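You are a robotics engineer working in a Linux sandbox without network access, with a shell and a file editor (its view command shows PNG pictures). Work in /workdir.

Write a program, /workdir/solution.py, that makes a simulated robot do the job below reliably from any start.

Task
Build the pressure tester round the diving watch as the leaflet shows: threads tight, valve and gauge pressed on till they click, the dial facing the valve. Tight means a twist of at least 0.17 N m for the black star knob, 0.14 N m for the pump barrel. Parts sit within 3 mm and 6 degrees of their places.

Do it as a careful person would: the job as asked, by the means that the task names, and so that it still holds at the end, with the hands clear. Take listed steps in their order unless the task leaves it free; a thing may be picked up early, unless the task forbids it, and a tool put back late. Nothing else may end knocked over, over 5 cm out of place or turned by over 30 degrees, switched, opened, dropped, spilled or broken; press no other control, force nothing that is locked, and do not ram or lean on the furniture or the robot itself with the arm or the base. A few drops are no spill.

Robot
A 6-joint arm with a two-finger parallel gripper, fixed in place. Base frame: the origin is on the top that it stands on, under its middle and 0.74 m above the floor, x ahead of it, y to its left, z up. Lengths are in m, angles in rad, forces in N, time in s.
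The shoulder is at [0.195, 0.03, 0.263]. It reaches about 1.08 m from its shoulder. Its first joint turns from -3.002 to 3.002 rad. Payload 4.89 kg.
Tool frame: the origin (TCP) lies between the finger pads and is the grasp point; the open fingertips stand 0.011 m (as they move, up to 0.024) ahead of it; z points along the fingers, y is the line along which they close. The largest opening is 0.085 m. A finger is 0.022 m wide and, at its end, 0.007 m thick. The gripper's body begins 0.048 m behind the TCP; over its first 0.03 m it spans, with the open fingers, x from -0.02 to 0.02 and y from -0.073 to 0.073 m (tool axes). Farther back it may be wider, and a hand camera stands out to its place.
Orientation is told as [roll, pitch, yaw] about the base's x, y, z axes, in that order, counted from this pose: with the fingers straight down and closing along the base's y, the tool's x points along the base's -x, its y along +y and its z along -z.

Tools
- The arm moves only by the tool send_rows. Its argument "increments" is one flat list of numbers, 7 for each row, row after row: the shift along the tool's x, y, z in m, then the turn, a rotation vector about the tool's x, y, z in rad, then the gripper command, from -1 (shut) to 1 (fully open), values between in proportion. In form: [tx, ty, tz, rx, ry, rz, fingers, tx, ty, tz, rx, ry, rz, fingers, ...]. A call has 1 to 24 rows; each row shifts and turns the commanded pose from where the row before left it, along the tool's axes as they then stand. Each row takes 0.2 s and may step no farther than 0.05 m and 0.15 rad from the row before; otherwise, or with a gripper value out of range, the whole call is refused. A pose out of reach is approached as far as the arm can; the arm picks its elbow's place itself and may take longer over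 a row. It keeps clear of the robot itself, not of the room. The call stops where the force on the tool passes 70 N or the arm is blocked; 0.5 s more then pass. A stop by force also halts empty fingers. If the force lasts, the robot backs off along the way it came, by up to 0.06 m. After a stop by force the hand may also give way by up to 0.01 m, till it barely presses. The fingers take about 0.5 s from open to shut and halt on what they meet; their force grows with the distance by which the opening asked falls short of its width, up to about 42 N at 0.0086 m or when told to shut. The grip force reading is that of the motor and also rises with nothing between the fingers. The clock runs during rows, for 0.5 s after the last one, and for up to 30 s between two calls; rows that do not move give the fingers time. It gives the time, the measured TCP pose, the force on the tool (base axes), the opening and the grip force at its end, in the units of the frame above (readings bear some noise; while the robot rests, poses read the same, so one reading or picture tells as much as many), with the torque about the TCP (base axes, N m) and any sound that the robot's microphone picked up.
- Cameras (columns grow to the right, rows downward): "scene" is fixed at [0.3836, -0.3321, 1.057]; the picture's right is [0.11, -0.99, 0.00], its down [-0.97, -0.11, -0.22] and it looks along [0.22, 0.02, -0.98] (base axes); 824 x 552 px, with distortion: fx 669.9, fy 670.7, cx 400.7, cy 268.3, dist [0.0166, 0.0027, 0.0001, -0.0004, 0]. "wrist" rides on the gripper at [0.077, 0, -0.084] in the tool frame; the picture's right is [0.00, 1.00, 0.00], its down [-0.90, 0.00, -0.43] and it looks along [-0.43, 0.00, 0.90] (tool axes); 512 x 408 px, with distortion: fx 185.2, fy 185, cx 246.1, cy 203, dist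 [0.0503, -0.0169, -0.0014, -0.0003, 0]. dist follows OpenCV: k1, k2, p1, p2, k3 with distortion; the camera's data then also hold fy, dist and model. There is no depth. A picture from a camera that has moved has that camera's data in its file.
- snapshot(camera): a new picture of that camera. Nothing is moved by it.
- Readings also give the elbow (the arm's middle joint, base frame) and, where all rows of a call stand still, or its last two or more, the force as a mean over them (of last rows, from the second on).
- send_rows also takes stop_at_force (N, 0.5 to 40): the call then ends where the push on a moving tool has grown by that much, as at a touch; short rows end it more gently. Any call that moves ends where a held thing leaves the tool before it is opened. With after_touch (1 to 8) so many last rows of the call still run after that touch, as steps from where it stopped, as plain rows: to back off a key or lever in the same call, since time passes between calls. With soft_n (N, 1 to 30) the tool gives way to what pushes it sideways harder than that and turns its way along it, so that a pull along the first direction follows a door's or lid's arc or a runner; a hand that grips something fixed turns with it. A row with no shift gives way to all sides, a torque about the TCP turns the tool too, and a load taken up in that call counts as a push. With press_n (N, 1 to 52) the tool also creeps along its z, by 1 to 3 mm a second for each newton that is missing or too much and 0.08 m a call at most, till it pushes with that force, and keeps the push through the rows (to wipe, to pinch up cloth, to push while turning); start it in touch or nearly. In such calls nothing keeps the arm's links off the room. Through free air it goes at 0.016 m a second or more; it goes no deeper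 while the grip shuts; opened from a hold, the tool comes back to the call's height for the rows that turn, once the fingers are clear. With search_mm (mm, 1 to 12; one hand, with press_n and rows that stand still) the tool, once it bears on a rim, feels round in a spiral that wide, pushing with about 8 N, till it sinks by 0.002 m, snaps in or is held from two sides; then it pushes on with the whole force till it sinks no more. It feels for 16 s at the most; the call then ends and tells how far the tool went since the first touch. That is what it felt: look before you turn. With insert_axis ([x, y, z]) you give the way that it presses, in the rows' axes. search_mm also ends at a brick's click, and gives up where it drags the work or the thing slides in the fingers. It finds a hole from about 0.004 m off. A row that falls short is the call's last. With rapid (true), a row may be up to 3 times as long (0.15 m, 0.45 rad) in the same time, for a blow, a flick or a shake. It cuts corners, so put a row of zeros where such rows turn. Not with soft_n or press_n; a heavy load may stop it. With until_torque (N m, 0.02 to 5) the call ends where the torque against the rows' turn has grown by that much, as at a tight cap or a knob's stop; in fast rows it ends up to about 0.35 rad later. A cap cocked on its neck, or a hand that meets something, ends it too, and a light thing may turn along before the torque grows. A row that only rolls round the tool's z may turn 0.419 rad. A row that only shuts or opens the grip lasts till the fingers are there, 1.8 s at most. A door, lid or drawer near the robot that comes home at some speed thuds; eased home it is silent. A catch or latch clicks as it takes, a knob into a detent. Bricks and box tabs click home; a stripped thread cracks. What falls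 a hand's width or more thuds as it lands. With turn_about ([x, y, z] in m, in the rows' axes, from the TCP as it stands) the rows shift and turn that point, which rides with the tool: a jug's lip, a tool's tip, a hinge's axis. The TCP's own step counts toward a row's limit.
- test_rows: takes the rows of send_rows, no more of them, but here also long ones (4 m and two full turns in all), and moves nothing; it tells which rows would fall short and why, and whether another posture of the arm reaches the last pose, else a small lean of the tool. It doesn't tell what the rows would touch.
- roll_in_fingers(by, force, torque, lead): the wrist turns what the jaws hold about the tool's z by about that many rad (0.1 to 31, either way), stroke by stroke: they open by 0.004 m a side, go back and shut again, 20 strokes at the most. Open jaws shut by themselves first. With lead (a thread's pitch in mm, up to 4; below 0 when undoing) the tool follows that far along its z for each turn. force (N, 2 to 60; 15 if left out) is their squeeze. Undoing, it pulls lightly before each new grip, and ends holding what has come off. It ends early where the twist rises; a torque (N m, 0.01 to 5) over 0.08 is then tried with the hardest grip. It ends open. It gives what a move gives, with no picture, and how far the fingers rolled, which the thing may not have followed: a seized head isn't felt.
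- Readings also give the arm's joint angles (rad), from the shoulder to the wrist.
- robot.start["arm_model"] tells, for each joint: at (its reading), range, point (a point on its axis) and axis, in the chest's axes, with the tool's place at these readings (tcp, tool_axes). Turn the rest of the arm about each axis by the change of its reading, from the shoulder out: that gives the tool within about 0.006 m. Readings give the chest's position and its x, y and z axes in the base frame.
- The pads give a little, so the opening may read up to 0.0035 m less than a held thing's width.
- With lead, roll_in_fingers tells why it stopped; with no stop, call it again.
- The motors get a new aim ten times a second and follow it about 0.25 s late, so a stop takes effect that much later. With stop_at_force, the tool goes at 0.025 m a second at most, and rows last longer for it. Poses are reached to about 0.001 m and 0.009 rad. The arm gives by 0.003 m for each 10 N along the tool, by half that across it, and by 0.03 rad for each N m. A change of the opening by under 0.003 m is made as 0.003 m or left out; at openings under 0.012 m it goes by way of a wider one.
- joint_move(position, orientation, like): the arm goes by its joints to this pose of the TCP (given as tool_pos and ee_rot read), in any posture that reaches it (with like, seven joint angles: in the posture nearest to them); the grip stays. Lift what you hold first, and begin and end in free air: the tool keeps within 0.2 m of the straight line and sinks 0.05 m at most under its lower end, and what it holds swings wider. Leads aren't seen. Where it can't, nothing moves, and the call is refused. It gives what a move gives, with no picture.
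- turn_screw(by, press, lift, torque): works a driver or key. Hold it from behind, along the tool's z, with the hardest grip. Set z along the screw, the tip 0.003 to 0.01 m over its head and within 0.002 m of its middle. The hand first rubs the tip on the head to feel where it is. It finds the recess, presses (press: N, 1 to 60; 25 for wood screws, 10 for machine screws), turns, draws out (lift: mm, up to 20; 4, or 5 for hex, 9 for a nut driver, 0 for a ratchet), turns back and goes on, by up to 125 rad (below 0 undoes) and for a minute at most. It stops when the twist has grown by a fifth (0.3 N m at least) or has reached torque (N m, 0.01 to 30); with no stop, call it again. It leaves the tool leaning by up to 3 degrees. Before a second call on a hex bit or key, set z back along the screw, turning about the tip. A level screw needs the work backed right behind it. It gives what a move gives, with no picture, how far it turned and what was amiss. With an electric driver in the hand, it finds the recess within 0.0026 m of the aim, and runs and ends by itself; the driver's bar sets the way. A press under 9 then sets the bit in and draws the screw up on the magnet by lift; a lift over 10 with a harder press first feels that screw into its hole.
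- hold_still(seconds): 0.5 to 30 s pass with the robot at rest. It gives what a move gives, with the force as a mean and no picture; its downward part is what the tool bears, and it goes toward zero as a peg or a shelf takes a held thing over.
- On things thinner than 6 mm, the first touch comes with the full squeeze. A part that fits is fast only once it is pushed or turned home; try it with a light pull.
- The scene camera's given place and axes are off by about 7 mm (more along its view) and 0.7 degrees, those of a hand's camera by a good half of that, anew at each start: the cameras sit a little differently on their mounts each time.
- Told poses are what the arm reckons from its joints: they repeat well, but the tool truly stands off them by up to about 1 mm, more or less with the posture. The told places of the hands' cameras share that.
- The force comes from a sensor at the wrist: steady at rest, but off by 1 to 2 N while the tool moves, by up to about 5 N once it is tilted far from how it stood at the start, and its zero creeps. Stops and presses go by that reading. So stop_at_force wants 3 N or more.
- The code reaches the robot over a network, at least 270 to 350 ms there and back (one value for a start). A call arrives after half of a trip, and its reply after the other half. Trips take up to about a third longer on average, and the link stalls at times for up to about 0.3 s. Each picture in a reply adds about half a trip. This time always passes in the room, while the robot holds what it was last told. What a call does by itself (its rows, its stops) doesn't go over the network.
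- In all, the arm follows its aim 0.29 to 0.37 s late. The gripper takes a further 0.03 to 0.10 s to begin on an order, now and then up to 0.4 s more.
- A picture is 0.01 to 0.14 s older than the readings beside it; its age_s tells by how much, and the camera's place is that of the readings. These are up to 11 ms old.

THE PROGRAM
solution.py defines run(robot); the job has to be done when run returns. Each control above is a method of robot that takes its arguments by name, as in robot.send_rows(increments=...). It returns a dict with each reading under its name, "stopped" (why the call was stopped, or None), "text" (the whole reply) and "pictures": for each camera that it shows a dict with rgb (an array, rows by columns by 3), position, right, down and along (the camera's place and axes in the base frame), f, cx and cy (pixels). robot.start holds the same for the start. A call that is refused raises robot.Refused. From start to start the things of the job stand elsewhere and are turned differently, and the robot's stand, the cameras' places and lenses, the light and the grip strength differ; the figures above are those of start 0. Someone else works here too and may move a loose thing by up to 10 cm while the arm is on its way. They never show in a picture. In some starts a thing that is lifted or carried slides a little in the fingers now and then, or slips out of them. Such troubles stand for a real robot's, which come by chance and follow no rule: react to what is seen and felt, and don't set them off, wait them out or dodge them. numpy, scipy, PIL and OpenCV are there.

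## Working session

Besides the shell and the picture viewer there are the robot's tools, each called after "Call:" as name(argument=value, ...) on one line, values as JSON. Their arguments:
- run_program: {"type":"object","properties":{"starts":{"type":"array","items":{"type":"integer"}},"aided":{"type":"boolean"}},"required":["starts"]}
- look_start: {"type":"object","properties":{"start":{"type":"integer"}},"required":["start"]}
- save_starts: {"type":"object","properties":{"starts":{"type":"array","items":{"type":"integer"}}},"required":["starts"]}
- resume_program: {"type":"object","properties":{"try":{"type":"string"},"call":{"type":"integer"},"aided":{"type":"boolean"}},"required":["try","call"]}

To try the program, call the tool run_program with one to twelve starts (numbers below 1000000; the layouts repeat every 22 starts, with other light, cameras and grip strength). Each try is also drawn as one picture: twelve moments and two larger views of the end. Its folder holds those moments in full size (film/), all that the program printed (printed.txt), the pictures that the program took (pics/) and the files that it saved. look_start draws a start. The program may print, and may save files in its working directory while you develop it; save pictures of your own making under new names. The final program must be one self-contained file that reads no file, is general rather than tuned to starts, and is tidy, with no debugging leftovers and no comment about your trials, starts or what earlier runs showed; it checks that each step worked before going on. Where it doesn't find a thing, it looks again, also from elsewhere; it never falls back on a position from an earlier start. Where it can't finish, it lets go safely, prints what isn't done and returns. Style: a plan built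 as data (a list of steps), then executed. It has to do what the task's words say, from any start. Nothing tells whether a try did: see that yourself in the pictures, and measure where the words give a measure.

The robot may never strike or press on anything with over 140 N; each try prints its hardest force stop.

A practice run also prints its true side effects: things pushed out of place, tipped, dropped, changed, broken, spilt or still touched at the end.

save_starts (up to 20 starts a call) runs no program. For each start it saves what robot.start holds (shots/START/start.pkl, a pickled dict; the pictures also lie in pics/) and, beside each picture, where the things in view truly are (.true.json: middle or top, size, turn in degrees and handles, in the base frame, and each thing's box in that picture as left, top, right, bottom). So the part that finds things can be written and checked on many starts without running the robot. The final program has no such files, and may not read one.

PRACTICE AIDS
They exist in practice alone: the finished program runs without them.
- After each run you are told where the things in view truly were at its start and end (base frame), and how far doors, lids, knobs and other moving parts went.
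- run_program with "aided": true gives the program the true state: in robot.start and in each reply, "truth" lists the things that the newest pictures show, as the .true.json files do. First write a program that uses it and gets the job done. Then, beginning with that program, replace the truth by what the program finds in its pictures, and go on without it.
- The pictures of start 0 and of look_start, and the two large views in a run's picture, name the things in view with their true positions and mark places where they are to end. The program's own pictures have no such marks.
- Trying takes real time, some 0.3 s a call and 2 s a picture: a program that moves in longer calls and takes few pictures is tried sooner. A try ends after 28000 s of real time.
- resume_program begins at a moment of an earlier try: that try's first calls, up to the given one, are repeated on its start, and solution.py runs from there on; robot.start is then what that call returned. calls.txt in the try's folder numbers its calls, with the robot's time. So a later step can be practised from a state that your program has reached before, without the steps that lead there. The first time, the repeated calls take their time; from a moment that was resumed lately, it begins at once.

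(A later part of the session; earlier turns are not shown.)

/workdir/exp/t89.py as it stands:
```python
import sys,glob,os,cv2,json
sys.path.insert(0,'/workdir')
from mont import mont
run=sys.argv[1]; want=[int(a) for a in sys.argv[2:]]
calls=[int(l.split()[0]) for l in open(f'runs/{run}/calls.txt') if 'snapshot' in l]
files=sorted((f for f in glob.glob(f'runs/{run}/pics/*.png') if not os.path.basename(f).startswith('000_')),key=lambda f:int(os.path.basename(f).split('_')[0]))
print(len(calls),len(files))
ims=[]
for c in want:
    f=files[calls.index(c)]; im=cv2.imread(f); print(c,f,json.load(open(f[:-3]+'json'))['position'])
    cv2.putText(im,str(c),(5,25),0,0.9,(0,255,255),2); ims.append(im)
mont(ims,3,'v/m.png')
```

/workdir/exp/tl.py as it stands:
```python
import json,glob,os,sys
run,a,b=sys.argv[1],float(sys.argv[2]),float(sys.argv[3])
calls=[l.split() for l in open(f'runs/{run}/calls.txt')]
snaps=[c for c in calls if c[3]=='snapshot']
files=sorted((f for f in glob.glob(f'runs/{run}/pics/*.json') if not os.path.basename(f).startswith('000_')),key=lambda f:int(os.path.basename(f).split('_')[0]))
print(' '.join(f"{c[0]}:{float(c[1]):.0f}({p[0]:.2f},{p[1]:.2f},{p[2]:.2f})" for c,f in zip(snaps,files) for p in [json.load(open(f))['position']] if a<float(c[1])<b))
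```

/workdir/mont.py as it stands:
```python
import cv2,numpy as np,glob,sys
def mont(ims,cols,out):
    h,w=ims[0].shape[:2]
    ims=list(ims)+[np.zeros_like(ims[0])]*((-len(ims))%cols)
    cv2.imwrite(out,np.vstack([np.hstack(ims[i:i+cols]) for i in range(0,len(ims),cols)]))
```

```bash
cd /workdir; python3 exp/tl.py 054_start333 380 800; echo; awk '$2>480 && $2<640' runs/054_start333/calls.txt | cut -c1-140 | head -80; echo; python3 exp/tl.py 054_start337 1500 2000
```

```text
169:380(0.40,-0.28,0.12) 172:388(0.33,-0.20,0.18) 182:403(0.35,-0.19,0.18) 185:414(0.20,-0.56,0.29) 188:420(0.20,-0.56,0.20) 200:438(0.24,-0.56,0.24) 202:444(0.36,-0.49,0.22) 204:449(0.31,-0.67,0.22) 208:460(0.24,-0.56,0.22) 210:466(0.38,-0.48,0.24) 212:470(0.32,-0.69,0.24) 214:474(0.28,-0.61,0.22) 216:492(0.24,-0.43,0.21) 218:497(0.13,-0.62,0.21) 220:530(0.17,-0.60,0.26) 222:535(0.24,-0.40,0.21) 224:540(0.38,-0.63,0.21) 226:544(0.38,-0.48,0.21) 228:546(0.31,-0.52,0.26) 230:552(0.13,-0.49,0.22) 233:587(0.04,-0.23,0.23) 236:590(0.20,-0.27,0.23) 238:592(0.37,-0.31,0.23) 240:595(0.37,-0.48,0.23) 242:598(0.21,-0.48,0.23) 244:601(0.03,-0.44,0.23) 246:604(0.03,-0.61,0.23) 248:606(0.21,-0.64,0.23) 250:609(0.37,-0.65,0.23) 252:612(0.36,-0.78,0.23) 254:615(0.20,-0.78,0.23) 256:618(0.03,-0.78,0.23) 258:622(0.03,-0.80,0.21) 260:624(0.20,-0.80,0.21) 262:627(0.36,-0.80,0.21) 264:660(0.14,-0.71,0.25) 266:666(0.06,-0.84,0.20) 268:669(0.03,-0.86,0.20) 270:675(0.07,-0.66,0.24) 272:681(0.44,-0.38,0.23) 274:687(0.60,-0.37,0.29) 276:695(0.20,-0.63,0.26) 278:700(0.17,-0.42,0.21) 280:705(0.38,-0.48,0.21) 282:709(0.32,-0.69,0.21) 284:711(0.31,-0.68,0.22) 286:717(0.28,-0.49,0.26) 288:752(0.16,-0.34,0.21) 290:755(0.32,-0.24,0.22) 292:757(0.49,-0.20,0.23) 294:760(0.49,-0.37,0.23) 296:763(0.32,-0.41,0.23) 298:766(0.25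,-0.37,0.21) 300:769(0.16,-0.54,0.23) 302:772(0.29,-0.61,0.23) 304:776(0.45,-0.61,0.23) 306:778(0.45,-0.78,0.23) 308:781(0.29,-0.78,0.23) 310:784(0.12,-0.78,0.23) 312:787(0.15,-0.92,0.23) 314:790(0.33,-0.88,0.23) 316:792(0.40,-0.88,0.27)

215 491.3 s send_rows
216 491.6 s snapshot
217 496.8 s send_rows
218 497.1 s snapshot
219 529.3 s send_rows
220 529.6 s snapshot
221 534.6 s send_rows
222 534.9 s snapshot
223 539.9 s send_rows
224 540.2 s snapshot
225 543.4 s send_rows
226 543.7 s snapshot
227 546.1 s send_rows
228 546.4 s snapshot
229 551.2 s send_rows
230 551.5 s snapshot
231 582.0 s test_rows
232 586.4 s send_rows
233 586.7 s snapshot
234 587.2 s test_rows
235 589.4 s send_rows
236 589.7 s snapshot
237 592.1 s send_rows
238 592.4 s snapshot
239 594.8 s send_rows
240 595.1 s snapshot
241 597.5 s send_rows
242 597.8 s snapshot
243 600.6 s send_rows
244 600.9 s snapshot
245 603.3 s send_rows
246 603.6 s snapshot
247 606.2 s send_rows
248 606.5 s snapshot
249 609.1 s send_rows
250 609.4 s snapshot
251 612.0 s send_rows
252 612.3 s snapshot
253 614.7 s send_rows
254 615.0 s snapshot
255 617.4 s send_rows
256 617.8 s snapshot
257 621.2 s send_rows
258 621.5 s snapshot
259 623.9 s send_rows
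260 624.2 s snapshot
261 626.6 s send_rows
262 626.9 s snapshot

712:1510(0.46,-0.15,0.24) 720:1524(0.67,-0.19,0.26) 735:1546(0.54,-0.25,0.24) 740:1553(0.55,-0.25,0.29) 742:1558(0.53,-0.08,0.26) 744:1562(0.69,-0.13,0.26) 746:1565(0.57,-0.17,0.29) 748:1570(0.41,-0.15,0.26) 750:1575(0.45,-0.31,0.26) 752:1579(0.57,-0.33,0.29) 754:1584(0.46,-0.20,0.26) 756:1588(0.63,-0.16,0.26) 758:1591(0.60,-0.15,0.29) 760:1596(0.44,-0.21,0.26) 762:1601(0.56,-0.33,0.26) 764:1606(0.63,-0.21,0.16) 767:1616(0.73,-0.15,0.12) 770:1627(0.71,-0.33,0.18) 785:1691(0.64,-0.28,0.25) 788:1699(0.63,-0.04,0.21) 790:1704(0.79,-0.20,0.21) 792:1710(0.49,-0.11,0.24) 794:1712(0.49,-0.18,0.32) 796:1717(0.56,-0.36,0.28) 798:1723(0.64,-0.22,0.16) 801:1733(0.73,-0.16,0.12) 804:1744(0.72,-0.34,0.18) 807:1778(0.72,-0.35,0.21) 810:1786(0.64,-0.13,0.26) 812:1790(0.78,-0.13,0.21) 815:1798(0.49,-0.30,0.24) 817:1800(0.49,-0.26,0.32) 819:1806(0.56,-0.08,0.28) 821:1811(0.74,-0.16,0.12) 824:1820(0.57,-0.21,0.18) 826:1826(0.71,-0.34,0.18) 829:1857(0.72,-0.35,0.21) 832:1865(0.64,-0.13,0.25) 834:1869(0.78,-0.13,0.21) 837:1877(0.49,-0.30,0.24) 839:1880(0.49,-0.26,0.32) 841:1885(0.56,-0.08,0.28) 843:1890(0.73,-0.16,0.12) 846:1899(0.57,-0.21,0.18) 848:1905(0.71,-0.34,0.18) 851:1934(0.72,-0.35,0.21) 854:1943(0.64,-0.13,0.25) 856:1946(0.78,-0.13,0.21) 859:1954(0.49,-0.30,0.24) 861:1957(0.49,-0.26,0.32) 863:1962(0.56,-0.08,0.28) 865:1968(0.74,-0.16,0.12) 868:1976(0.57,-0.21,0.18) 870:1982(0.72,-0.34,0.18)
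```

```bash
cd /workdir; sed -n 150,200p exp/devhook.py; cat build.py; python3 exp/t89.py 054_start333 200 202 204 208 210 212; cp v/m.png v/m333.png; python3 exp/t89.py 054_start337 764 767 770 798 801 804; cp v/m.png v/m337.png; awk '$2>1600 && $2<1700' runs/054_start337/calls.txt | cut -c1-140 | tr '\n' ';'
```

```text
            if not job.trouble:
                if number not in saved: save_job(job, number); saved.add(number)
                log('=====', number, job.left[0].text, 'call', robot.n, 't', robot.last['clock'])
            job.try_next_step()
        log('===== END' if not job.left else '===== GAVE UP', robot.last['clock'])
    except Exception:
        import traceback; log(traceback.format_exc()[-1500:])
    finally:
        save_job(job, 99)
    try:
        job.stand_clear()
    finally:
        pickle.dump(robot.shots, open('shots.pkl', 'wb')); log('cpu', time.process_time(), 'rss', __import__('resource').getrusage(0).ru_maxrss >> 10)
import glob,sys
src='\n\n'.join(open(f).read().rstrip('\n')+'\n' for f in sorted(glob.glob('/workdir/src/*.py')))
open('/workdir/lib.py','w').write(src)
open('/workdir/solution.py','w').write(src+''.join('\n\n'+open(f).read() for f in sys.argv[1:]))
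1043 1043
200 runs/054_start333/pics/235_wrist.png [0.2355, -0.5572, 0.2442]
202 runs/054_start333/pics/237_wrist.png [0.3604, -0.49, 0.224]
204 runs/054_start333/pics/239_wrist.png [0.3115, -0.6748, 0.2238]
208 runs/054_start333/pics/244_wrist.png [0.2382, -0.5587, 0.2223]
210 runs/054_start333/pics/246_wrist.png [0.3806, -0.4788, 0.2355]
212 runs/054_start333/pics/248_wrist.png [0.3241, -0.6936, 0.2356]
243 243
764 runs/054_start337/pics/823_wrist.png [0.6287, -0.2092, 0.163]
767 runs/054_start337/pics/827_wrist.png [0.7278, -0.1456, 0.1193]
770 runs/054_start337/pics/830_wrist.png [0.7073, -0.3259, 0.1802]
798 runs/054_start337/pics/859_wrist.png [0.6375, -0.22, 0.1628]
801 runs/054_start337/pics/862_wrist.png [0.7348, -0.1565, 0.1199]
804 runs/054_start337/pics/865_wrist.png [0.7153, -0.3378, 0.18]
761 1600.5 s send_rows;762 1600.8 s snapshot;763 1605.2 s send_rows;764 1605.5 s snapshot;765 1612.1 s send_rows;766 1615.6 s send_rows;767 1615.9 s snapshot;768 1622.0 s send_rows;769 1626.6 s send_rows;770 1627.0 s snapshot;771 1658.2 s send_rows;772 1662.0 s send_rows;773 1666.7 s send_rows;774 1668.1 s send_rows;775 1669.6 s send_rows;776 1671.0 s send_rows;777 1676.3 s send_rows;778 1679.0 s send_rows;779 1680.2 s send_rows;780 1683.5 s send_rows;781 1684.9 s send_rows;782 1686.2 s send_rows;783 1688.0 s send_rows;784 1690.8 s send_rows;785 1691.2 s snapshot;786 1697.2 s send_rows;787 1698.8 s send_rows;788 1699.2 s snapshot;
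```

View /workdir/v/m333.png

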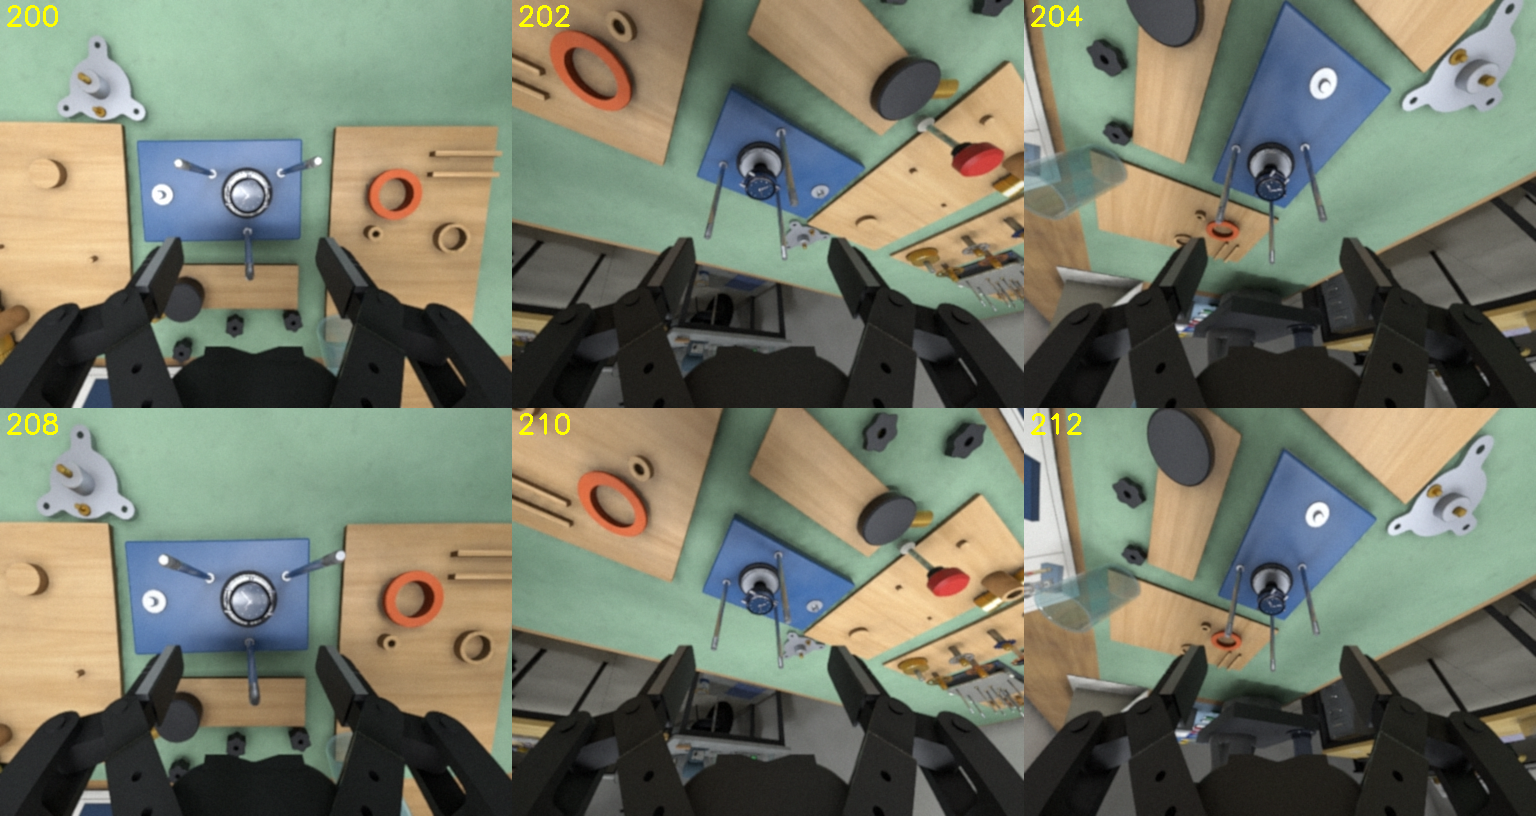

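View /workdir/v/m337.png

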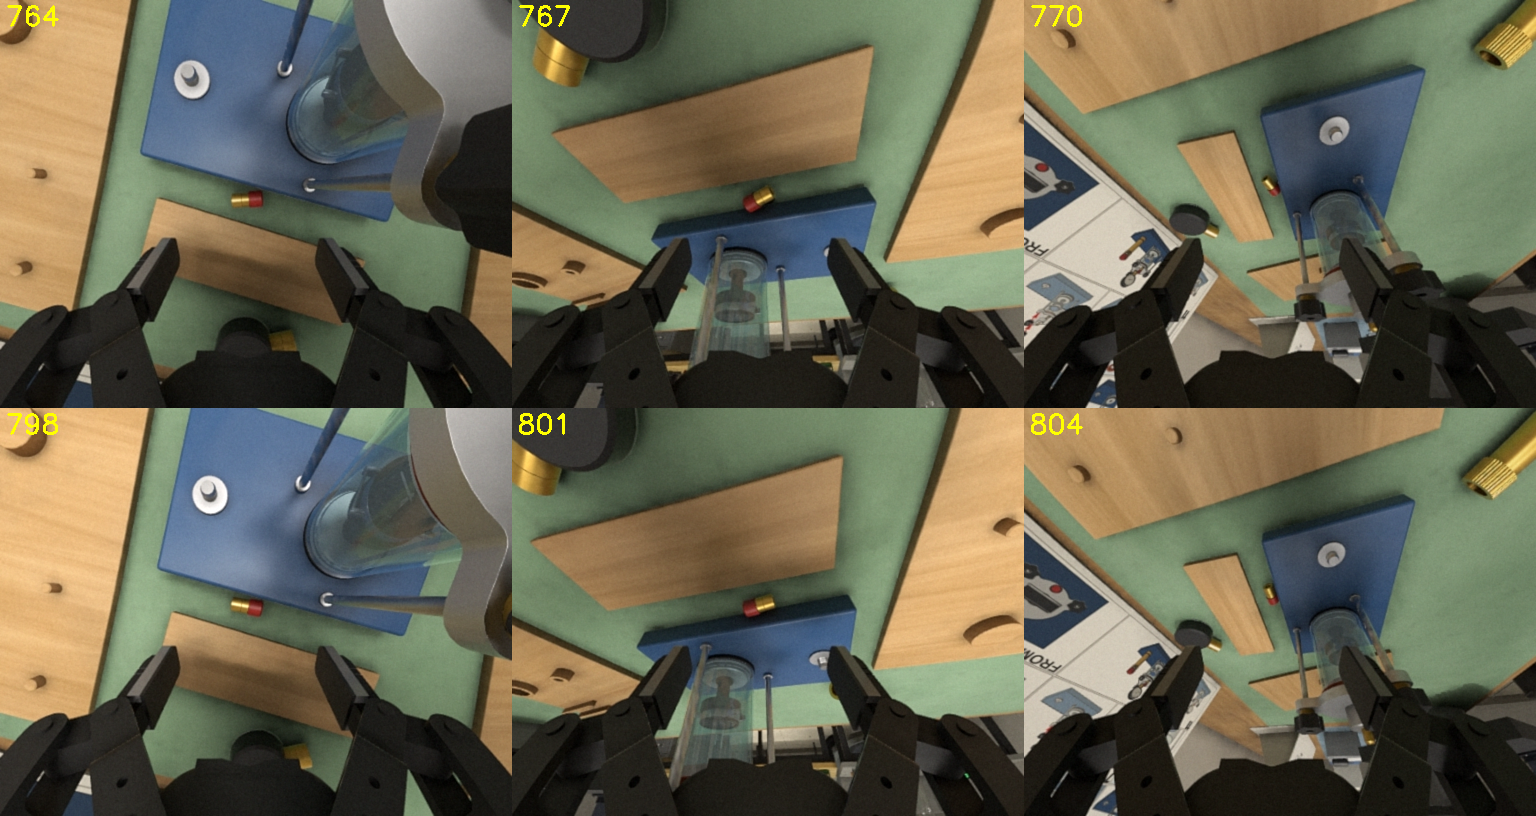

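```bash
cd /workdir; cat src/40_view.py; ls -t exp | head -20; cat exp/t101.py | head -40; cat runs/054_start333/pics/235_wrist.json
```

```text
# ---------------------------------------------------------------- pictures

# Shades of each colour: log(red / green), log(blue / green) and log brightness, then the spread of each.
SHADES = [(MAT, -.14, -.18, .1, .02, .02, .25), (MAT, -.13, -.19, -.4, .03, .03, .3),
          (WOOD, .17, -.27, .1, .025, .035, .25), (WOOD, .2, -.32, -.5, .04, .06, .35),
          (NOTHING, -.06, -.21, 0, .035, .02, .3), (NOTHING, .02, -.235, 0, .035, .022, .3),
          (NOTHING, .09, -.255, 0, .035, .025, .3),
          (BLUE, -.19, .23, -.15, .06, .05, .25), (BLUE, -.16, .13, -.7, .06, .07, .3), (BLUE, -.1, .13, .15, .04, .04, .15),
          (BLACK, .02, -.01, -.95, .045, .05, .3), (BLACK, .02, 0, -.45, .03, .035, .2),
          (BLACK, .09, -.12, -.65, .04, .05, .2), (BLACK, -.05, -.08, -.65, .035, .04, .2),
          (METAL, .01, 0, .25, .03, .035, .3), (METAL, .02, -.03, -.3, .06, .06, .3),
          (BRASS, .22, -.64, -.25, .08, .08, .35), (BRASS, .1, -.45, .2, .05, .11, .25), (BRASS, .03, -.15, .5, .03, .1, .1),
          (RED, .85, -.1, -.45, .14, .07, .35), (RED, .55, -.12, -.3, .15, .06, .4),
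          (ORANGE, .61, -.38, -.2, .05, .04, .25), (ORANGE, .6, -.37, -.9, .08, .07, .3),
          (GLASS, -.19, -.13, -.1, .025, .025, .2), (GLASS, -.1, -.125, -.1, .035, .028, .2),
          (GLASS, -.02, -.145, -.1, .035, .028, .2), (GLASS, .06, -.18, -.1, .035, .025, .2),
          (GLASS, .115, -.23, -.1, .025, .022, .2), (GLASS, -.03, -.085, .05, .03, .025, .14),
          (GLASS, -.13, -.055, .07, .025, .03, .14), (GLASS, -.075, -.04, .07, .025, .03, .14),
          (RIM, -.135, -.096, 0, .025, .022, .15), (RIM, -.054, -.04, .1, .035, .03, .2),
          (RIM, -.01, -.105, 0, .035, .022, .15), (RIM, .07, -.155, 0, .028, .022, .15),
          (DIAL, -.13, .15, -.5, .07, .07, .35), (DIAL, -.03, .04, .1, .04, .04, .35),
          (STEEL, -.03, -.02, -.2, .12, .14, .35),
          (WHITE, .03, -.04, .4, .03, .04, .25), (WHITE, .04, -.08, -.05, .05, .05, .25)]
SHADE_LOW, SHADE_STEP, SHADE_COUNT = np.array([-.6, -1.1, -2]), np.array([.02, .02, .1]), (90, 90, 28)
MAT_COLOUR = np.array([0.85, 1, 0.81])
WHITE_LEVEL = 25000


@lru_cache(None)
def likeness_table():
    """For every shade, how well it fits each colour: from -1 to 1, stored as 0 to 200."""
    axes = [low + step * (np.arange(count) + 0.5) for low, step, count in zip(SHADE_LOW, SHADE_STEP, SHADE_COUNT)]
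    density, count = np.zeros((len(COLOURS) + 1,) + SHADE_COUNT, np.float32), np.zeros(len(COLOURS) + 1, np.float32)
    for colour, *numbers in SHADES:
        bells = [np.exp(-0.5 * ((axis - mean) / width) ** 2) / width for axis, mean, width in zip(axes, numbers, numbers[3:])]
        density[colour] += np.einsum("i,j,k->ijk", *bells)
        count[colour] += 1
    density = density.reshape(len(count), -1).T / count
    share = np.full(len(count), 0.03, np.float32)
    share[[MAT, WOOD, NOTHING, RIM]] = 0.12, 0.12, 0.12, 0
    odds = np.log((density[:, :-1] + 1) / (density @ share + 1.5)[:, None])
    return np.round(np.clip(odds, -2, 2) * 50 + 100).astype(np.uint8)


def shade_index(samples):
    logs = np.log(samples.astype(np.float32) / WHITE_LEVEL + 0.15)
    shades = (logs[..., 0] - logs[..., 1], logs[..., 2] - logs[..., 1], logs.mean(-1))
    return np.ravel_multi_index([((s - low) / step).astype(int) for s, low, step in zip(shades, SHADE_LOW, SHADE_STEP)],
                                SHADE_COUNT, mode="clip")


def likeness(samples, colours):
    return likeness_table()[shade_index(samples), colours] / 100 - 1


@dataclass(eq=False)
class Camera:
    """What is learnt about a camera: how far its told place is ahead of its mount, how it sits, and the mat's colour in it."""
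    ahead: float = 0
    error: np.ndarray = field(default_factory=frame)
    mat: tuple = (140, 165, 135)


class View:
    """A picture, freed of distortion and colour cast, and the pose from which it was taken."""

    def __init__(self, picture, camera, tool=None, opening=WIDEST, held=Solid()):
        self.camera, self.tool, self.opening, self.held = camera, tool, opening, held
        self.focal, self.middle = picture["f"], np.array([picture["cx"], picture["cy"]])
        lens = np.array([[self.focal, 0, self.middle[0]], [0, picture["fy"], self.middle[1]], [0, 0, 1]])
        ideal = np.array([[self.focal, 0, self.middle[0]], [0, self.focal, self.middle[1]], [0, 0, 1]])
        self.size = picture["rgb"].shape[1::-1]
        maps = cv2.initUndistortRectifyMap(lens, np.array(picture["dist"], float), None, ideal, self.size, cv2.CV_32FC1)
        self.filled = ((maps[0] > 1) & (maps[0] < self.size[0] - 2) & (maps[1] > 1) & (maps[1] < self.size[1] - 2))[::2, ::2]
        image = cv2.GaussianBlur(picture["rgb"].astype(np.float32), (0, 0), 0.6)
        some = image[::3, ::3].reshape(-1, 3)
        green = some[(some[:, 1] > 1.07 * some[:, [0, 2]].max(1)) & (some[:, 1] > 90)]
        if len(green) > 0.03 * len(some):
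            camera.mat = np.median(green, 0)
        image = cv2.remap(image, *maps, cv2.INTER_CUBIC) * (WHITE_LEVEL * MAT_COLOUR / camera.mat)
        self.image = np.clip(image, 0, 65535).astype(np.uint16)
        axes = np.stack([picture["right"], picture["down"], picture["along"]], 1)
        self.told = frame(Rotation.from_matrix(axes).as_matrix(), picture["position"]) @ shift(-Z * camera.ahead)
        self.depths = {}

    @property
    def pose(self):
        return self.told @ self.camera.error

    @property
    def eye(self):
        return self.pose[:3, 3]

    def project(self, points):
        """The pixels and depths of points."""
        local = (points - self.eye) @ self.pose[:3, :3]
        return self.focal * local[..., :2] / np.maximum(local[..., 2:], 1e-3) + self.middle, local[..., 2]

    def rays(self, pixels):
        flat = (pixels - self.middle) / self.focal
        return np.concatenate([flat, np.ones_like(flat[..., :1])], -1) @ self.pose[:3, :3].T

    def grid(self):
        """Every second pixel."""
        return np.stack(np.meshgrid(*map(np.arange, self.filled.shape[::-1])), -1) * 2 + 0.5

    def free_depths(self):
        """How far the camera sees, at the grid's pixels, before the robot or what it holds gets in the way."""
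        key = (self.held, tuple(np.round(self.camera.error[:3, 3] / MM)))
        if key not in self.depths:
            robot = ROBOT_PLATE if self.tool is None else ROBOT_PLATE + (gripper(self.opening) + self.held).at(self.tool)
            depths = np.where(self.filled, np.minimum(robot.cast(self.eye, self.rays(self.grid()))[0], 9), 0)
            self.depths = {key: ndimage.minimum_filter(depths, 3, mode="constant")}
        return self.depths[key]

    def free_depth(self, pixels):
        index = np.clip(pixels // 2, 0, np.array(self.filled.shape[::-1]) - 1).astype(int)
        return self.free_depths()[index[..., 1], index[..., 0]]

    def sees(self, points):
        pixels, depth = self.project(points)
        return (depth > 0.02) & (depth < self.free_depth(pixels))

    def sample(self, pixels):
        return cv2.remap(self.image, pixels.astype(np.float32), None, cv2.INTER_LINEAR).astype(np.float32)


# ---------------------------------------------------------------- fitting shapes to pictures

@dataclass
class Match:
    """How the edges of a shape lie against those in a picture."""
    points: np.ndarray
    pieces: np.ndarray
    slopes: np.ndarray
    offsets: np.ndarray
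    weights: np.ndarray
    clear: np.ndarray


def match_edges(view, solid, pose, reach, others=Solid()):
    """Looks for the solid's edges in the picture, up to reach pixels from where they are expected."""
    eye = spot(inverse(pose), view.eye)
    points, ways, pieces = solid.outline(eye, solid.spacing)
    seen = view.sees(apply(pose, points))
    points, ways, pieces = points[seen], ways[seen], pieces[seen]
    around = others.between(view.eye, pose[:3, 3], solid.extent).at(inverse(pose))
    scene = solid + around[around.colours != GLASS]
    seen = scene[scene.colours != GLASS].cast(eye, points - eye)[0] > 1 - 0.8 * MM / norm(points - eye)
    points, ways, pieces = points[seen], ways[seen], pieces[seen]
    if not len(points):
        return None
    to_camera = inverse(view.pose) @ pose
    local, ways = apply(to_camera, points), ways @ to_camera[:3, :3].T
    flat = local[:, :2] / local[:, 2:]
    ahead = ways[:, :2] - flat * ways[:, 2:]
    across = unit(ahead)[:, ::-1] * (1, -1)
    slopes = np.hstack([across, -(across * flat).sum(1, keepdims=True)]) * view.focal / local[:, 2:]
    steps = np.arange(-2 * reach - 3, 2 * reach + 4) / 2
    pixels = (view.focal * flat + view.middle)[:, None] + steps[:, None] * across[:, None]
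    profile = sum(view.sample(pixels + side * unit(ahead)[:, None]) for side in (-1, 0, 1)) / 3

    change = (profile[:, 2:] - profile[:, :-2]) / WHITE_LEVEL
    grey = change.mean(-1, keepdims=True)
    contrast = norm(grey + (change - grey) * np.where(np.isin(solid.colours[pieces], (GLASS, RIM)), 4, 2)[:, None, None])
    before, here, after = contrast[:, 1:-3], contrast[:, 2:-2], contrast[:, 3:-1]

    beside = view.rays(pixels[:, 2 * reach + 3 + np.array([-2, 2])]) @ pose[:3, :3]
    first, second = solid.colour_of(solid.cast(eye, beside)[1]).T
    agreement = 1
    for own, other, side in ((first, second, profile[:, :-6]), (second, first, profile[:, 6:])):
        fits = np.where((own == NOTHING)[:, None], 0.4 - 0.6 * likeness(side, other[:, None]), likeness(side, own[:, None]))
        agreement = agreement * np.clip(0.65 + 0.55 * fits, 0.15, 1)

    strength = np.where((here > before) & (here >= after), here ** 2 / (here ** 2 + 0.06 ** 2), 0) * agreement
    steps = steps[3:-3]
    best = np.arange(len(points)), (strength * here ** 0.3 * np.exp(-0.7 * (steps / reach) ** 2)).argmax(1)
    offsets = steps[best[1]] + 0.25 * (after - before)[best] / np.maximum((2 * here - before - after)[best], 1e-6)
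    clear = np.minimum(norm(ahead) * 1.5, 1) * np.where(first == second, 0.25, 1)
    return Match(points, pieces, slopes, np.where(strength[best] > 0, offsets, 0), strength[best] * clear, clear)


def spread_of(shift_mm, turn_deg):
    """The information matrix for a pose that is known to so much along and about its axes."""
    return np.diag(np.concatenate([np.broadcast_to(shift_mm, 3) * MM, np.broadcast_to(turn_deg, 3) * DEG]) ** -2.0)


LOOSE = spread_of(5, 8)
MOUNT = spread_of(4, 0.5)


def fit(views, solid, pose, reaches=(5, 4, 3, 2, 2), known=LOOSE, others=Solid(), camera=None):
    """The pose at which the solid's edges fit the pictures best. A camera's mount is corrected with it."""
    prior = pose
    for reach in reaches:
        rows, offsets, weights = [np.zeros((0, 12))], [np.zeros(0)], [np.zeros(0)]
        for view in views:
            match = match_edges(view, solid, pose, reach, others)
            if match:
                to_camera = inverse(view.pose) @ pose
                own = match.slopes @ to_camera[:3, :3]
                mount = -np.hstack([match.slopes, np.cross(apply(to_camera, match.points), match.slopes)])
                rows.append(np.hstack([own, np.cross(match.points, own), mount * (view.camera is camera)]))
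                offsets.append(match.offsets)
                weights.append(match.weights)
        rows, offsets, weights = np.concatenate(rows), np.concatenate(offsets), np.concatenate(weights)
        held = block_diag(known, MOUNT)
        pull = -held @ np.concatenate([to_step(inverse(prior) @ pose), to_step(camera.error if camera else np.eye(4))])
        step = np.zeros(12)
        for width in np.array([1.5, 0.9, 0.6, 0.45]) * reach:
            trust = weights / (1 + ((offsets - rows @ step) / width) ** 2) ** 2
            step = np.linalg.solve((rows.T * trust) @ rows + held, rows.T @ (trust * offsets) + pull)
        pose = pose @ from_step(step[:6])
        if camera:
            camera.error = camera.error @ from_step(step[6:])
    return pose


def edge_score(views, solid, pose, others=Solid()):
    """The share of the solid's edges that the pictures show where they should be."""
    matches = [match for match in (match_edges(view, solid, pose, 2, others) for view in views) if match]
    found = sum((match.weights * np.exp(-match.offsets ** 2)).sum() for match in matches)
    return found / (sum(match.clear.sum() for match in matches) + 5)


def colour_score(views, solid, pose, others=Solid()):
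    """How well the pictures show the solid's colours inside its outline, and others just outside: -1 to 1."""
    placed, inside, outside = solid.at(pose), [], []
    for view in views:
        pixels = view.project(apply(pose, solid.edges(solid.spacing)[0]))[0]
        low, high = np.maximum(pixels.min(0) - 5, 0), np.minimum(pixels.max(0) + 5, view.size)
        if np.any(high - low < 8):
            continue
        stride = max(1, np.sqrt(np.prod(high - low)) / 45)
        grid = np.stack(np.meshgrid(*[np.arange(a, b, stride) for a, b in zip(low, high)]), -1)
        rays = view.rays(grid)
        depth, piece = placed.cast(view.eye, rays)
        if np.all(piece == NOTHING):
            continue
        gap, nearest = ndimage.distance_transform_edt(piece == NOTHING, return_indices=True)
        around = others.between(view.eye, pose[:3, 3], solid.extent)
        cover = np.minimum(around[around.colours != GLASS].cast(view.eye, rays)[0], view.free_depth(grid))
        seen = depth[tuple(nearest)] < cover + 2 * MM
        fits = likeness(view.sample(grid), solid.colours[piece[tuple(nearest)]])
        inside.extend(fits[seen & (gap == 0)])
        outside.extend(-fits[seen & (gap * stride > 1.5) & (gap <= max(1.5, 4 / stride))])
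    return 0.65 * np.sum(inside) / (len(inside) + 20) + 0.35 * np.sum(outside) / (len(outside) + 20)


def score(views, solid, pose, others=Solid()):
    return (edge_score(views, solid, pose, others) + colour_score(views, solid, pose, others)) / 2
t102.py
deaf.py
p88.py
probe13.py
t101.py
p87.py
t100.py
cyl315.pkl
t99.py
tl.py
p86.py
t98.py
p85.py
e12.py
t97.py
t96.py
t95.py
t94.py
t93.py
p84.py
from off import *
from t92 import B
run='043_start315'
bench,V=fresh(run,*B[run]); bench.find_boards(V)
th=next(t for t in bench.parts if t.kind is cylinder)
for s in ([0,2,6,7],[8,9,10],[6,7,8,9,10]):
    W=[V[i] for i in s]
    q,pose=bench.search(W,th,np.array([0.5,0.0,0.048]),0.12)
    print(s,round(q,2),mm(centre(cylinder,pose)),pose[:3,2])
{"position": [0.2355, -0.5572, 0.2442], "right": [-0.0062, 1.0, 0.0001], "down": [0.9957, 0.0061, 0.093], "along": [0.093, 0.0007, -0.9957], "f": 185.2, "cx": 246.1, "cy": 203.0, "fy": 185.0, "dist": [0.0503, -0.0169, -0.0014, -0.0003, 0], "model": "radial", "age_s": 0.123}
```

```bash
cd /workdir; cat exp/off.py; cat exp/t92.py | head -20; cat src/25_arm.py | sed -n 1,224p
```

```text
"""offline bench from the pictures of a plain run"""
from dev import *
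from t90 import plain_views
import json
def snaps_of(run):
    return [int(l.split()[0]) for l in open(f'runs/{run}/calls.txt') if 'snapshot' in l]
def fresh(run,base_mid,yaw,tool_z=0.3455):
    bench=Bench.__new__(Bench); bench.camera=Camera(0.0)
    bench.base,bench.gears=Thing(base),Solid(); bench.boards=[Thing(k) for k in BOARD_AREAS]; bench.parts=[Thing(k) for k in PARTS]
    bench.frame,bench.room,bench.held,bench.surveys=None,Solid(),None,0
    bench.place_base(shift(np.array([*base_mid,0]))@turn(Z,yaw*DEG)@shift([-0.0303,0.0024,0]))
    V=plain_views(run,bench.camera,snaps_of(run)[1:21])
    bench.calibrate(V[:5],bench.base.pose); bench.find_leaflet(V[:5]); bench.calibrate(V,bench.base.pose); bench.find_leaflet(V)
    return bench,V
from off import *
import sys
B={'043_start310':((0.518,-0.301),-69),'043_start311':((0.244,-0.589),-89),'043_start312':((0.242,0.578),45),'043_start313':((0.237,-0.48),-90),
'043_start314':((0.139,-0.562),-167),'043_start315':((0.578,-0.243),-45),'043_start316':((0.536,-0.287),-159),'043_start317':((0.782,0.241),0),'043_start318':((0.237,-0.48),-90),'043_start319':((0.237,-0.48),-90)}
if __name__=='__main__':
  for run,(mid,yaw) in B.items():
    bench,V=fresh(run,mid,yaw); t=time.time()
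    bench.find_boards(V)
    print(run,f'{time.time()-t:.1f}s',' | '.join(b.kind.name[:4]+(' None' if b.pose is None else f" {mm(b.centre[:2]).round()} {heading(b.pose)/DEG:.0f} q{score(V,b.kind.solid,b.pose):.2f}") for b in bench.boards),flush=True)
# ---------------------------------------------------------------- moving the arm

GIVE = np.array([0.00015, 0.00015, 0.0003])
FAST, CARRY, SLOW = 0.045, 0.016, 0.008
ABOVE_ALL, ROOMY = 0.105, 0.025
NEUTRAL_JOINTS = np.array([[pan, lift, bend, lift + bend, np.pi / 2, 0] for pan in np.arange(-1.7, 1.7, 0.45)
                           for lift, bend in ((0.15, 1.7), (0.45, 1.35))])


class Arm:
    """Sends motions and keeps the latest readings."""

    def __init__(self, robot):
        self.robot = robot
        self.asked = WIDEST
        self.rest_force = np.zeros(3)
        self.offset = np.zeros(3)
        self.clicks = 0
        self.carry()
        self.note(robot.start)

    def carry(self, solid=Solid(), in_hand=np.eye(4)):
        """Notes what rides in the fingers."""
        self.held = solid.at(in_hand)
        self.carried = apply(in_hand, solid.skin(8 * MM)) if len(solid) else np.zeros((0, 3))

    def points(self, fine=False):
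        return np.concatenate([hand_points(self.opening, fine), self.carried])

    def note(self, reply):
        self.reply = reply
        self.pose = frame(Rotation.from_euler("xyz", reply["ee_rot"]).as_matrix(), reply["tool_pos"] + self.offset) @ DOWN
        self.joints = np.delete(reply["joint angles"], 2)
        self.opening = reply["opening"]
        self.grip_force = reply["gripper_force"]
        self.force = np.array(reply.get("mean force", reply["wrist_force"]))
        self.twist = -self.pose[:3, 2] @ reply["torque"]
        self.clicks += any(sound in str(reply.get("heard")) for sound in ("click", "snap"))
        return reply

    def agree_with(self, tool):
        """Draws the readings toward the tool's place as the hand's camera tells it."""
        change = 0.3 * np.clip(tool[:3, 3] - self.pose[:3, 3], -MM, MM)
        self.offset, self.pose = self.offset + change, shift(change) @ self.pose

    @property
    def load(self):
        """The force on the tool, less what it read when last in free air."""
        return self.force - self.rest_force

    @property
    def aim(self):
        """The commanded pose, which lies beyond the measured one by what the arm gives under load."""
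        if norm(self.load) < 3:
            return self.pose
        return self.pose @ shift(-GIVE * (self.pose[:3, :3].T @ self.load))

    def tare(self):
        self.rest_force = self.force

    def rows(self, steps):
        fingers = np.full((len(steps), 1), np.clip(2 * self.asked / WIDEST - 1, -1, 1))
        return np.hstack([steps, fingers]).ravel().tolist()

    def send(self, steps, **options):
        """Runs rows, and says whether a force or twist stopped them."""
        for first in range(0, len(steps), 24):
            try:
                reply = self.note(self.robot.send_rows(increments=self.rows(steps[first:first + 24]), **options))
            except self.robot.Refused as refusal:
                raise Trouble(f"a move was refused: {refusal}")
            if len(self.held) and ("left the tool" in str(reply["stopped"]) or self.grip_force < 1 or self.opening < 0.002):
                raise Lost("the part slipped out of the fingers")
            if "blocked" in str(reply["stopped"]):
                raise Trouble("the arm was blocked")
            if reply["stopped"]:
                return True
            if any(key.startswith("out of reach") for key in reply):
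                raise Trouble("a pose was out of reach")
        return False

    def wait(self, rows=1, **options):
        return self.send(np.zeros((rows, 6)), **options)

    def grip(self, opening, steps=np.zeros((0, 6)), **options):
        """Opens or shuts the fingers, and then runs rows."""
        self.asked = float(np.clip(opening, 0, WIDEST))
        return self.send(np.vstack([np.zeros(6), steps]), **options)

    def withdraw(self, way, points, world, enough, least=0.02, **options):
        """Goes along a way till points that ride on the tool have enough room, but no farther than the arm has room.

        An arm that is stretched out also draws in. Says whether a force stopped it.
        """
        if self.joints[2] < LEAST_BEND:
            way = unit(way + unit((SHOULDER - self.pose[:3, 3]) * (1, 1, 0)))
        poses = shift(np.outer(np.arange(0, 0.17, 0.01), way)) @ self.pose
        room = arm_room(joints_for(poses), world)
        poses = poses[np.logical_and.accumulate(room >= min(0.005, room[0] - 0.002))]
        poses = poses[min(round(least / 0.01), len(poses) - 1):]
        return self.line(poses[np.argmax(room_for(points, poses, world, enough))], 0.015, **options)

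    def open_wide(self, world):
        """Opens the empty fingers fully, first rising as far as that needs."""
        if self.asked < WIDEST and not len(self.held):
            self.withdraw(Z, hand_points(WIDEST), world, 0.015, 0)
            self.grip(WIDEST)

    def steps_to(self, goal, pace):
        start = self.aim
        size = max(norm(goal[:3, 3] - start[:3, 3]) / pace, norm(to_step(inverse(start) @ goal)[3:]) / min(0.14, 8 * pace))
        poses = along(start, goal, int(size) + 2)
        return to_step(inverse(poses[:-1]) @ poses[1:])

    def line(self, goal, pace=SLOW, **options):
        return self.send(self.steps_to(goal, pace), **options)

    def push(self, force):
        """Pushes straight down with about that force, allowing for the way in which the arm gives."""
        return self.line(self.pose @ shift(GIVE * (self.pose[:3, :3].T @ (-Z * force))), 0.002)

    def settle(self, goal, within=0.4 * MM):
        """Takes out what is left between the measured pose and the goal."""
        for _ in range(3):
            error = to_step(inverse(self.pose) @ goal)
            if norm(error[:3]) < within and norm(error[3:]) < 10 * within:
                return
            self.send(np.vstack([self.steps_to(goal, SLOW), np.zeros(6)]))

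    def accepts(self, poses):
        """Whether the robot itself finds this way within reach."""
        poses = np.concatenate([self.pose[None], poses])
        poses = poses[np.unique(np.linspace(0, len(poses) - 1, 25).round().astype(int))]
        try:
            reply = self.robot.test_rows(increments=self.rows(to_step(inverse(poses[:-1]) @ poses[1:])))
        except self.robot.Refused:
            return False
        return "would fall short" not in reply

    def follow(self, poses, pace):
        """Runs through closely spaced poses, easing in and out."""
        poses = np.concatenate([self.aim[None], poses])
        steps = to_step(inverse(poses[:-1]) @ poses[1:])
        rows_needed = np.maximum(norm(steps[:, :3]) / pace, norm(steps[:, 3:]) / (0.05 + 1.9 * pace))
        length = np.append(0, np.cumsum(rows_needed + 1e-6))
        strides = np.ones(int(length[-1]) + 3)
        strides[[0, -2, -1]] = 0.5, 0.6, 0.2
        marks = np.interp(np.cumsum(strides) / strides.sum() * length[-1], length, np.arange(len(poses)))
        index = np.minimum(marks.astype(int), len(steps) - 1)
        stops = np.concatenate([poses[:1], poses[index] @ from_step(steps[index] * (marks - index)[:, None])])
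        if self.send(to_step(inverse(stops[:-1]) @ stops[1:])):
            raise Trouble("the arm met something on its way")


def joint_way(start, end):
    return np.linspace(start, end, int(np.abs((end - start) * (1.6, 1.6, 1.2, 0.8, 0.8, 0.35)).max() / 0.04) + 2)


def find_way(start, goal, points, world, barred, narrows):
    """A clear way for the arm and for points that ride on the tool, or None.

    Between its ends it keeps above all parts. For the length of the narrows it may stay as tight as its ends are.
    """
    ends = np.stack([start, goal])
    poses = links(ends)[0]
    lifts = [shift(Z * height) @ poses for height in (0.04, 0.09, 0.15, 0.22)]
    backs = [poses @ shift(-Z * depth) for depth in (0.05, 0.12)]
    neutral = np.concatenate([NEUTRAL_JOINTS + np.eye(6)[5] * roll for roll in ends[:, 5]])
    nodes = np.concatenate([joints_for(np.concatenate(lifts + backs)), neutral])
    nodes = np.concatenate([ends, nodes[arm_room(nodes, world) > 0.008]])
    spare = 0.008
    end_room, end_arm_room = room_for(points, poses, world, ROOMY), arm_room(ends, world, spare)
    end_height = apply(poses, points)[..., 2].min(1)

    def is_clear(a, b):
        way = joint_way(nodes[a], nodes[b])
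        tool = links(way)[0]
        off_end = np.maximum(norm(tool[:, None, :3, 3] - poses[:, :3, 3]) - narrows, 0)
        aside = norm(tool[:, None, :2, 3] - poses[:, :2, 3])
        if np.any(apply(tool, points)[..., 2].min(1) < np.minimum(ABOVE_ALL, (end_height + aside).min(1) - 0.04)):
            return False
        if np.any(arm_room(way, world) < np.minimum(spare, (end_arm_room - 0.004 + 0.05 * off_end).min(1))):
            return False
        need = np.minimum(ROOMY, (end_room - 0.002 + 0.1 * off_end).min(1))
        return np.all(room_for(points, tool, world, 2 * ROOMY) >= need)

    cost = norm((nodes[:, None] - nodes) * (1.5, 1.5, 1, 0.5, 0.5, 0.3)) + 0.15
    queue, done = [(0, 0, (0,))], set()
    while queue:
        _, spent, route = heapq.heappop(queue)
        node = route[-1]
        if node in done or route[-2:] in barred or (len(route) > 1 and not is_clear(*route[-2:])):
            continue
        if node == 1:
            return route, np.concatenate([joint_way(nodes[a], nodes[b])[1:] for a, b in zip(route, route[1:])])
        done.add(node)
        for other in set(range(len(nodes))) - done:
            total = spent + cost[node, other]
            heapq.heappush(queue, (total + (other != 1) * cost[other, 1], total, route + (other,)))
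    return None


def within_reach(pose, world):
    """The pose, if the arm has room to bring the tool there."""
    if arm_room(joints_for(pose), world)[0] < 0:
        raise NoWay("no room for the arm")
    return pose


def travel(arm, goal, world):
    """Takes the tool through free air to a pose."""
    ends, barred = joints_for(np.stack([arm.pose, within_reach(goal, world)])), set()
    for _ in range(0 if np.isnan(ends).any() else 4):
        way = find_way(*ends, arm.points(), world, barred, 0) or find_way(*ends, arm.points(), world, barred, 0.12)
        if way is None:
            break
        route, joints = way
        poses = links(joints)[0]
        if arm_room(joints, Solid()).min() > 0.02 or arm.accepts(poses):
            arm.follow(poses, CARRY if len(arm.held) else FAST)
            arm.tare()
            return
        barred.add(route[-2:] if len(barred) % 2 == 0 else route[:2])
    raise NoWay("no clear way for the arm")
```

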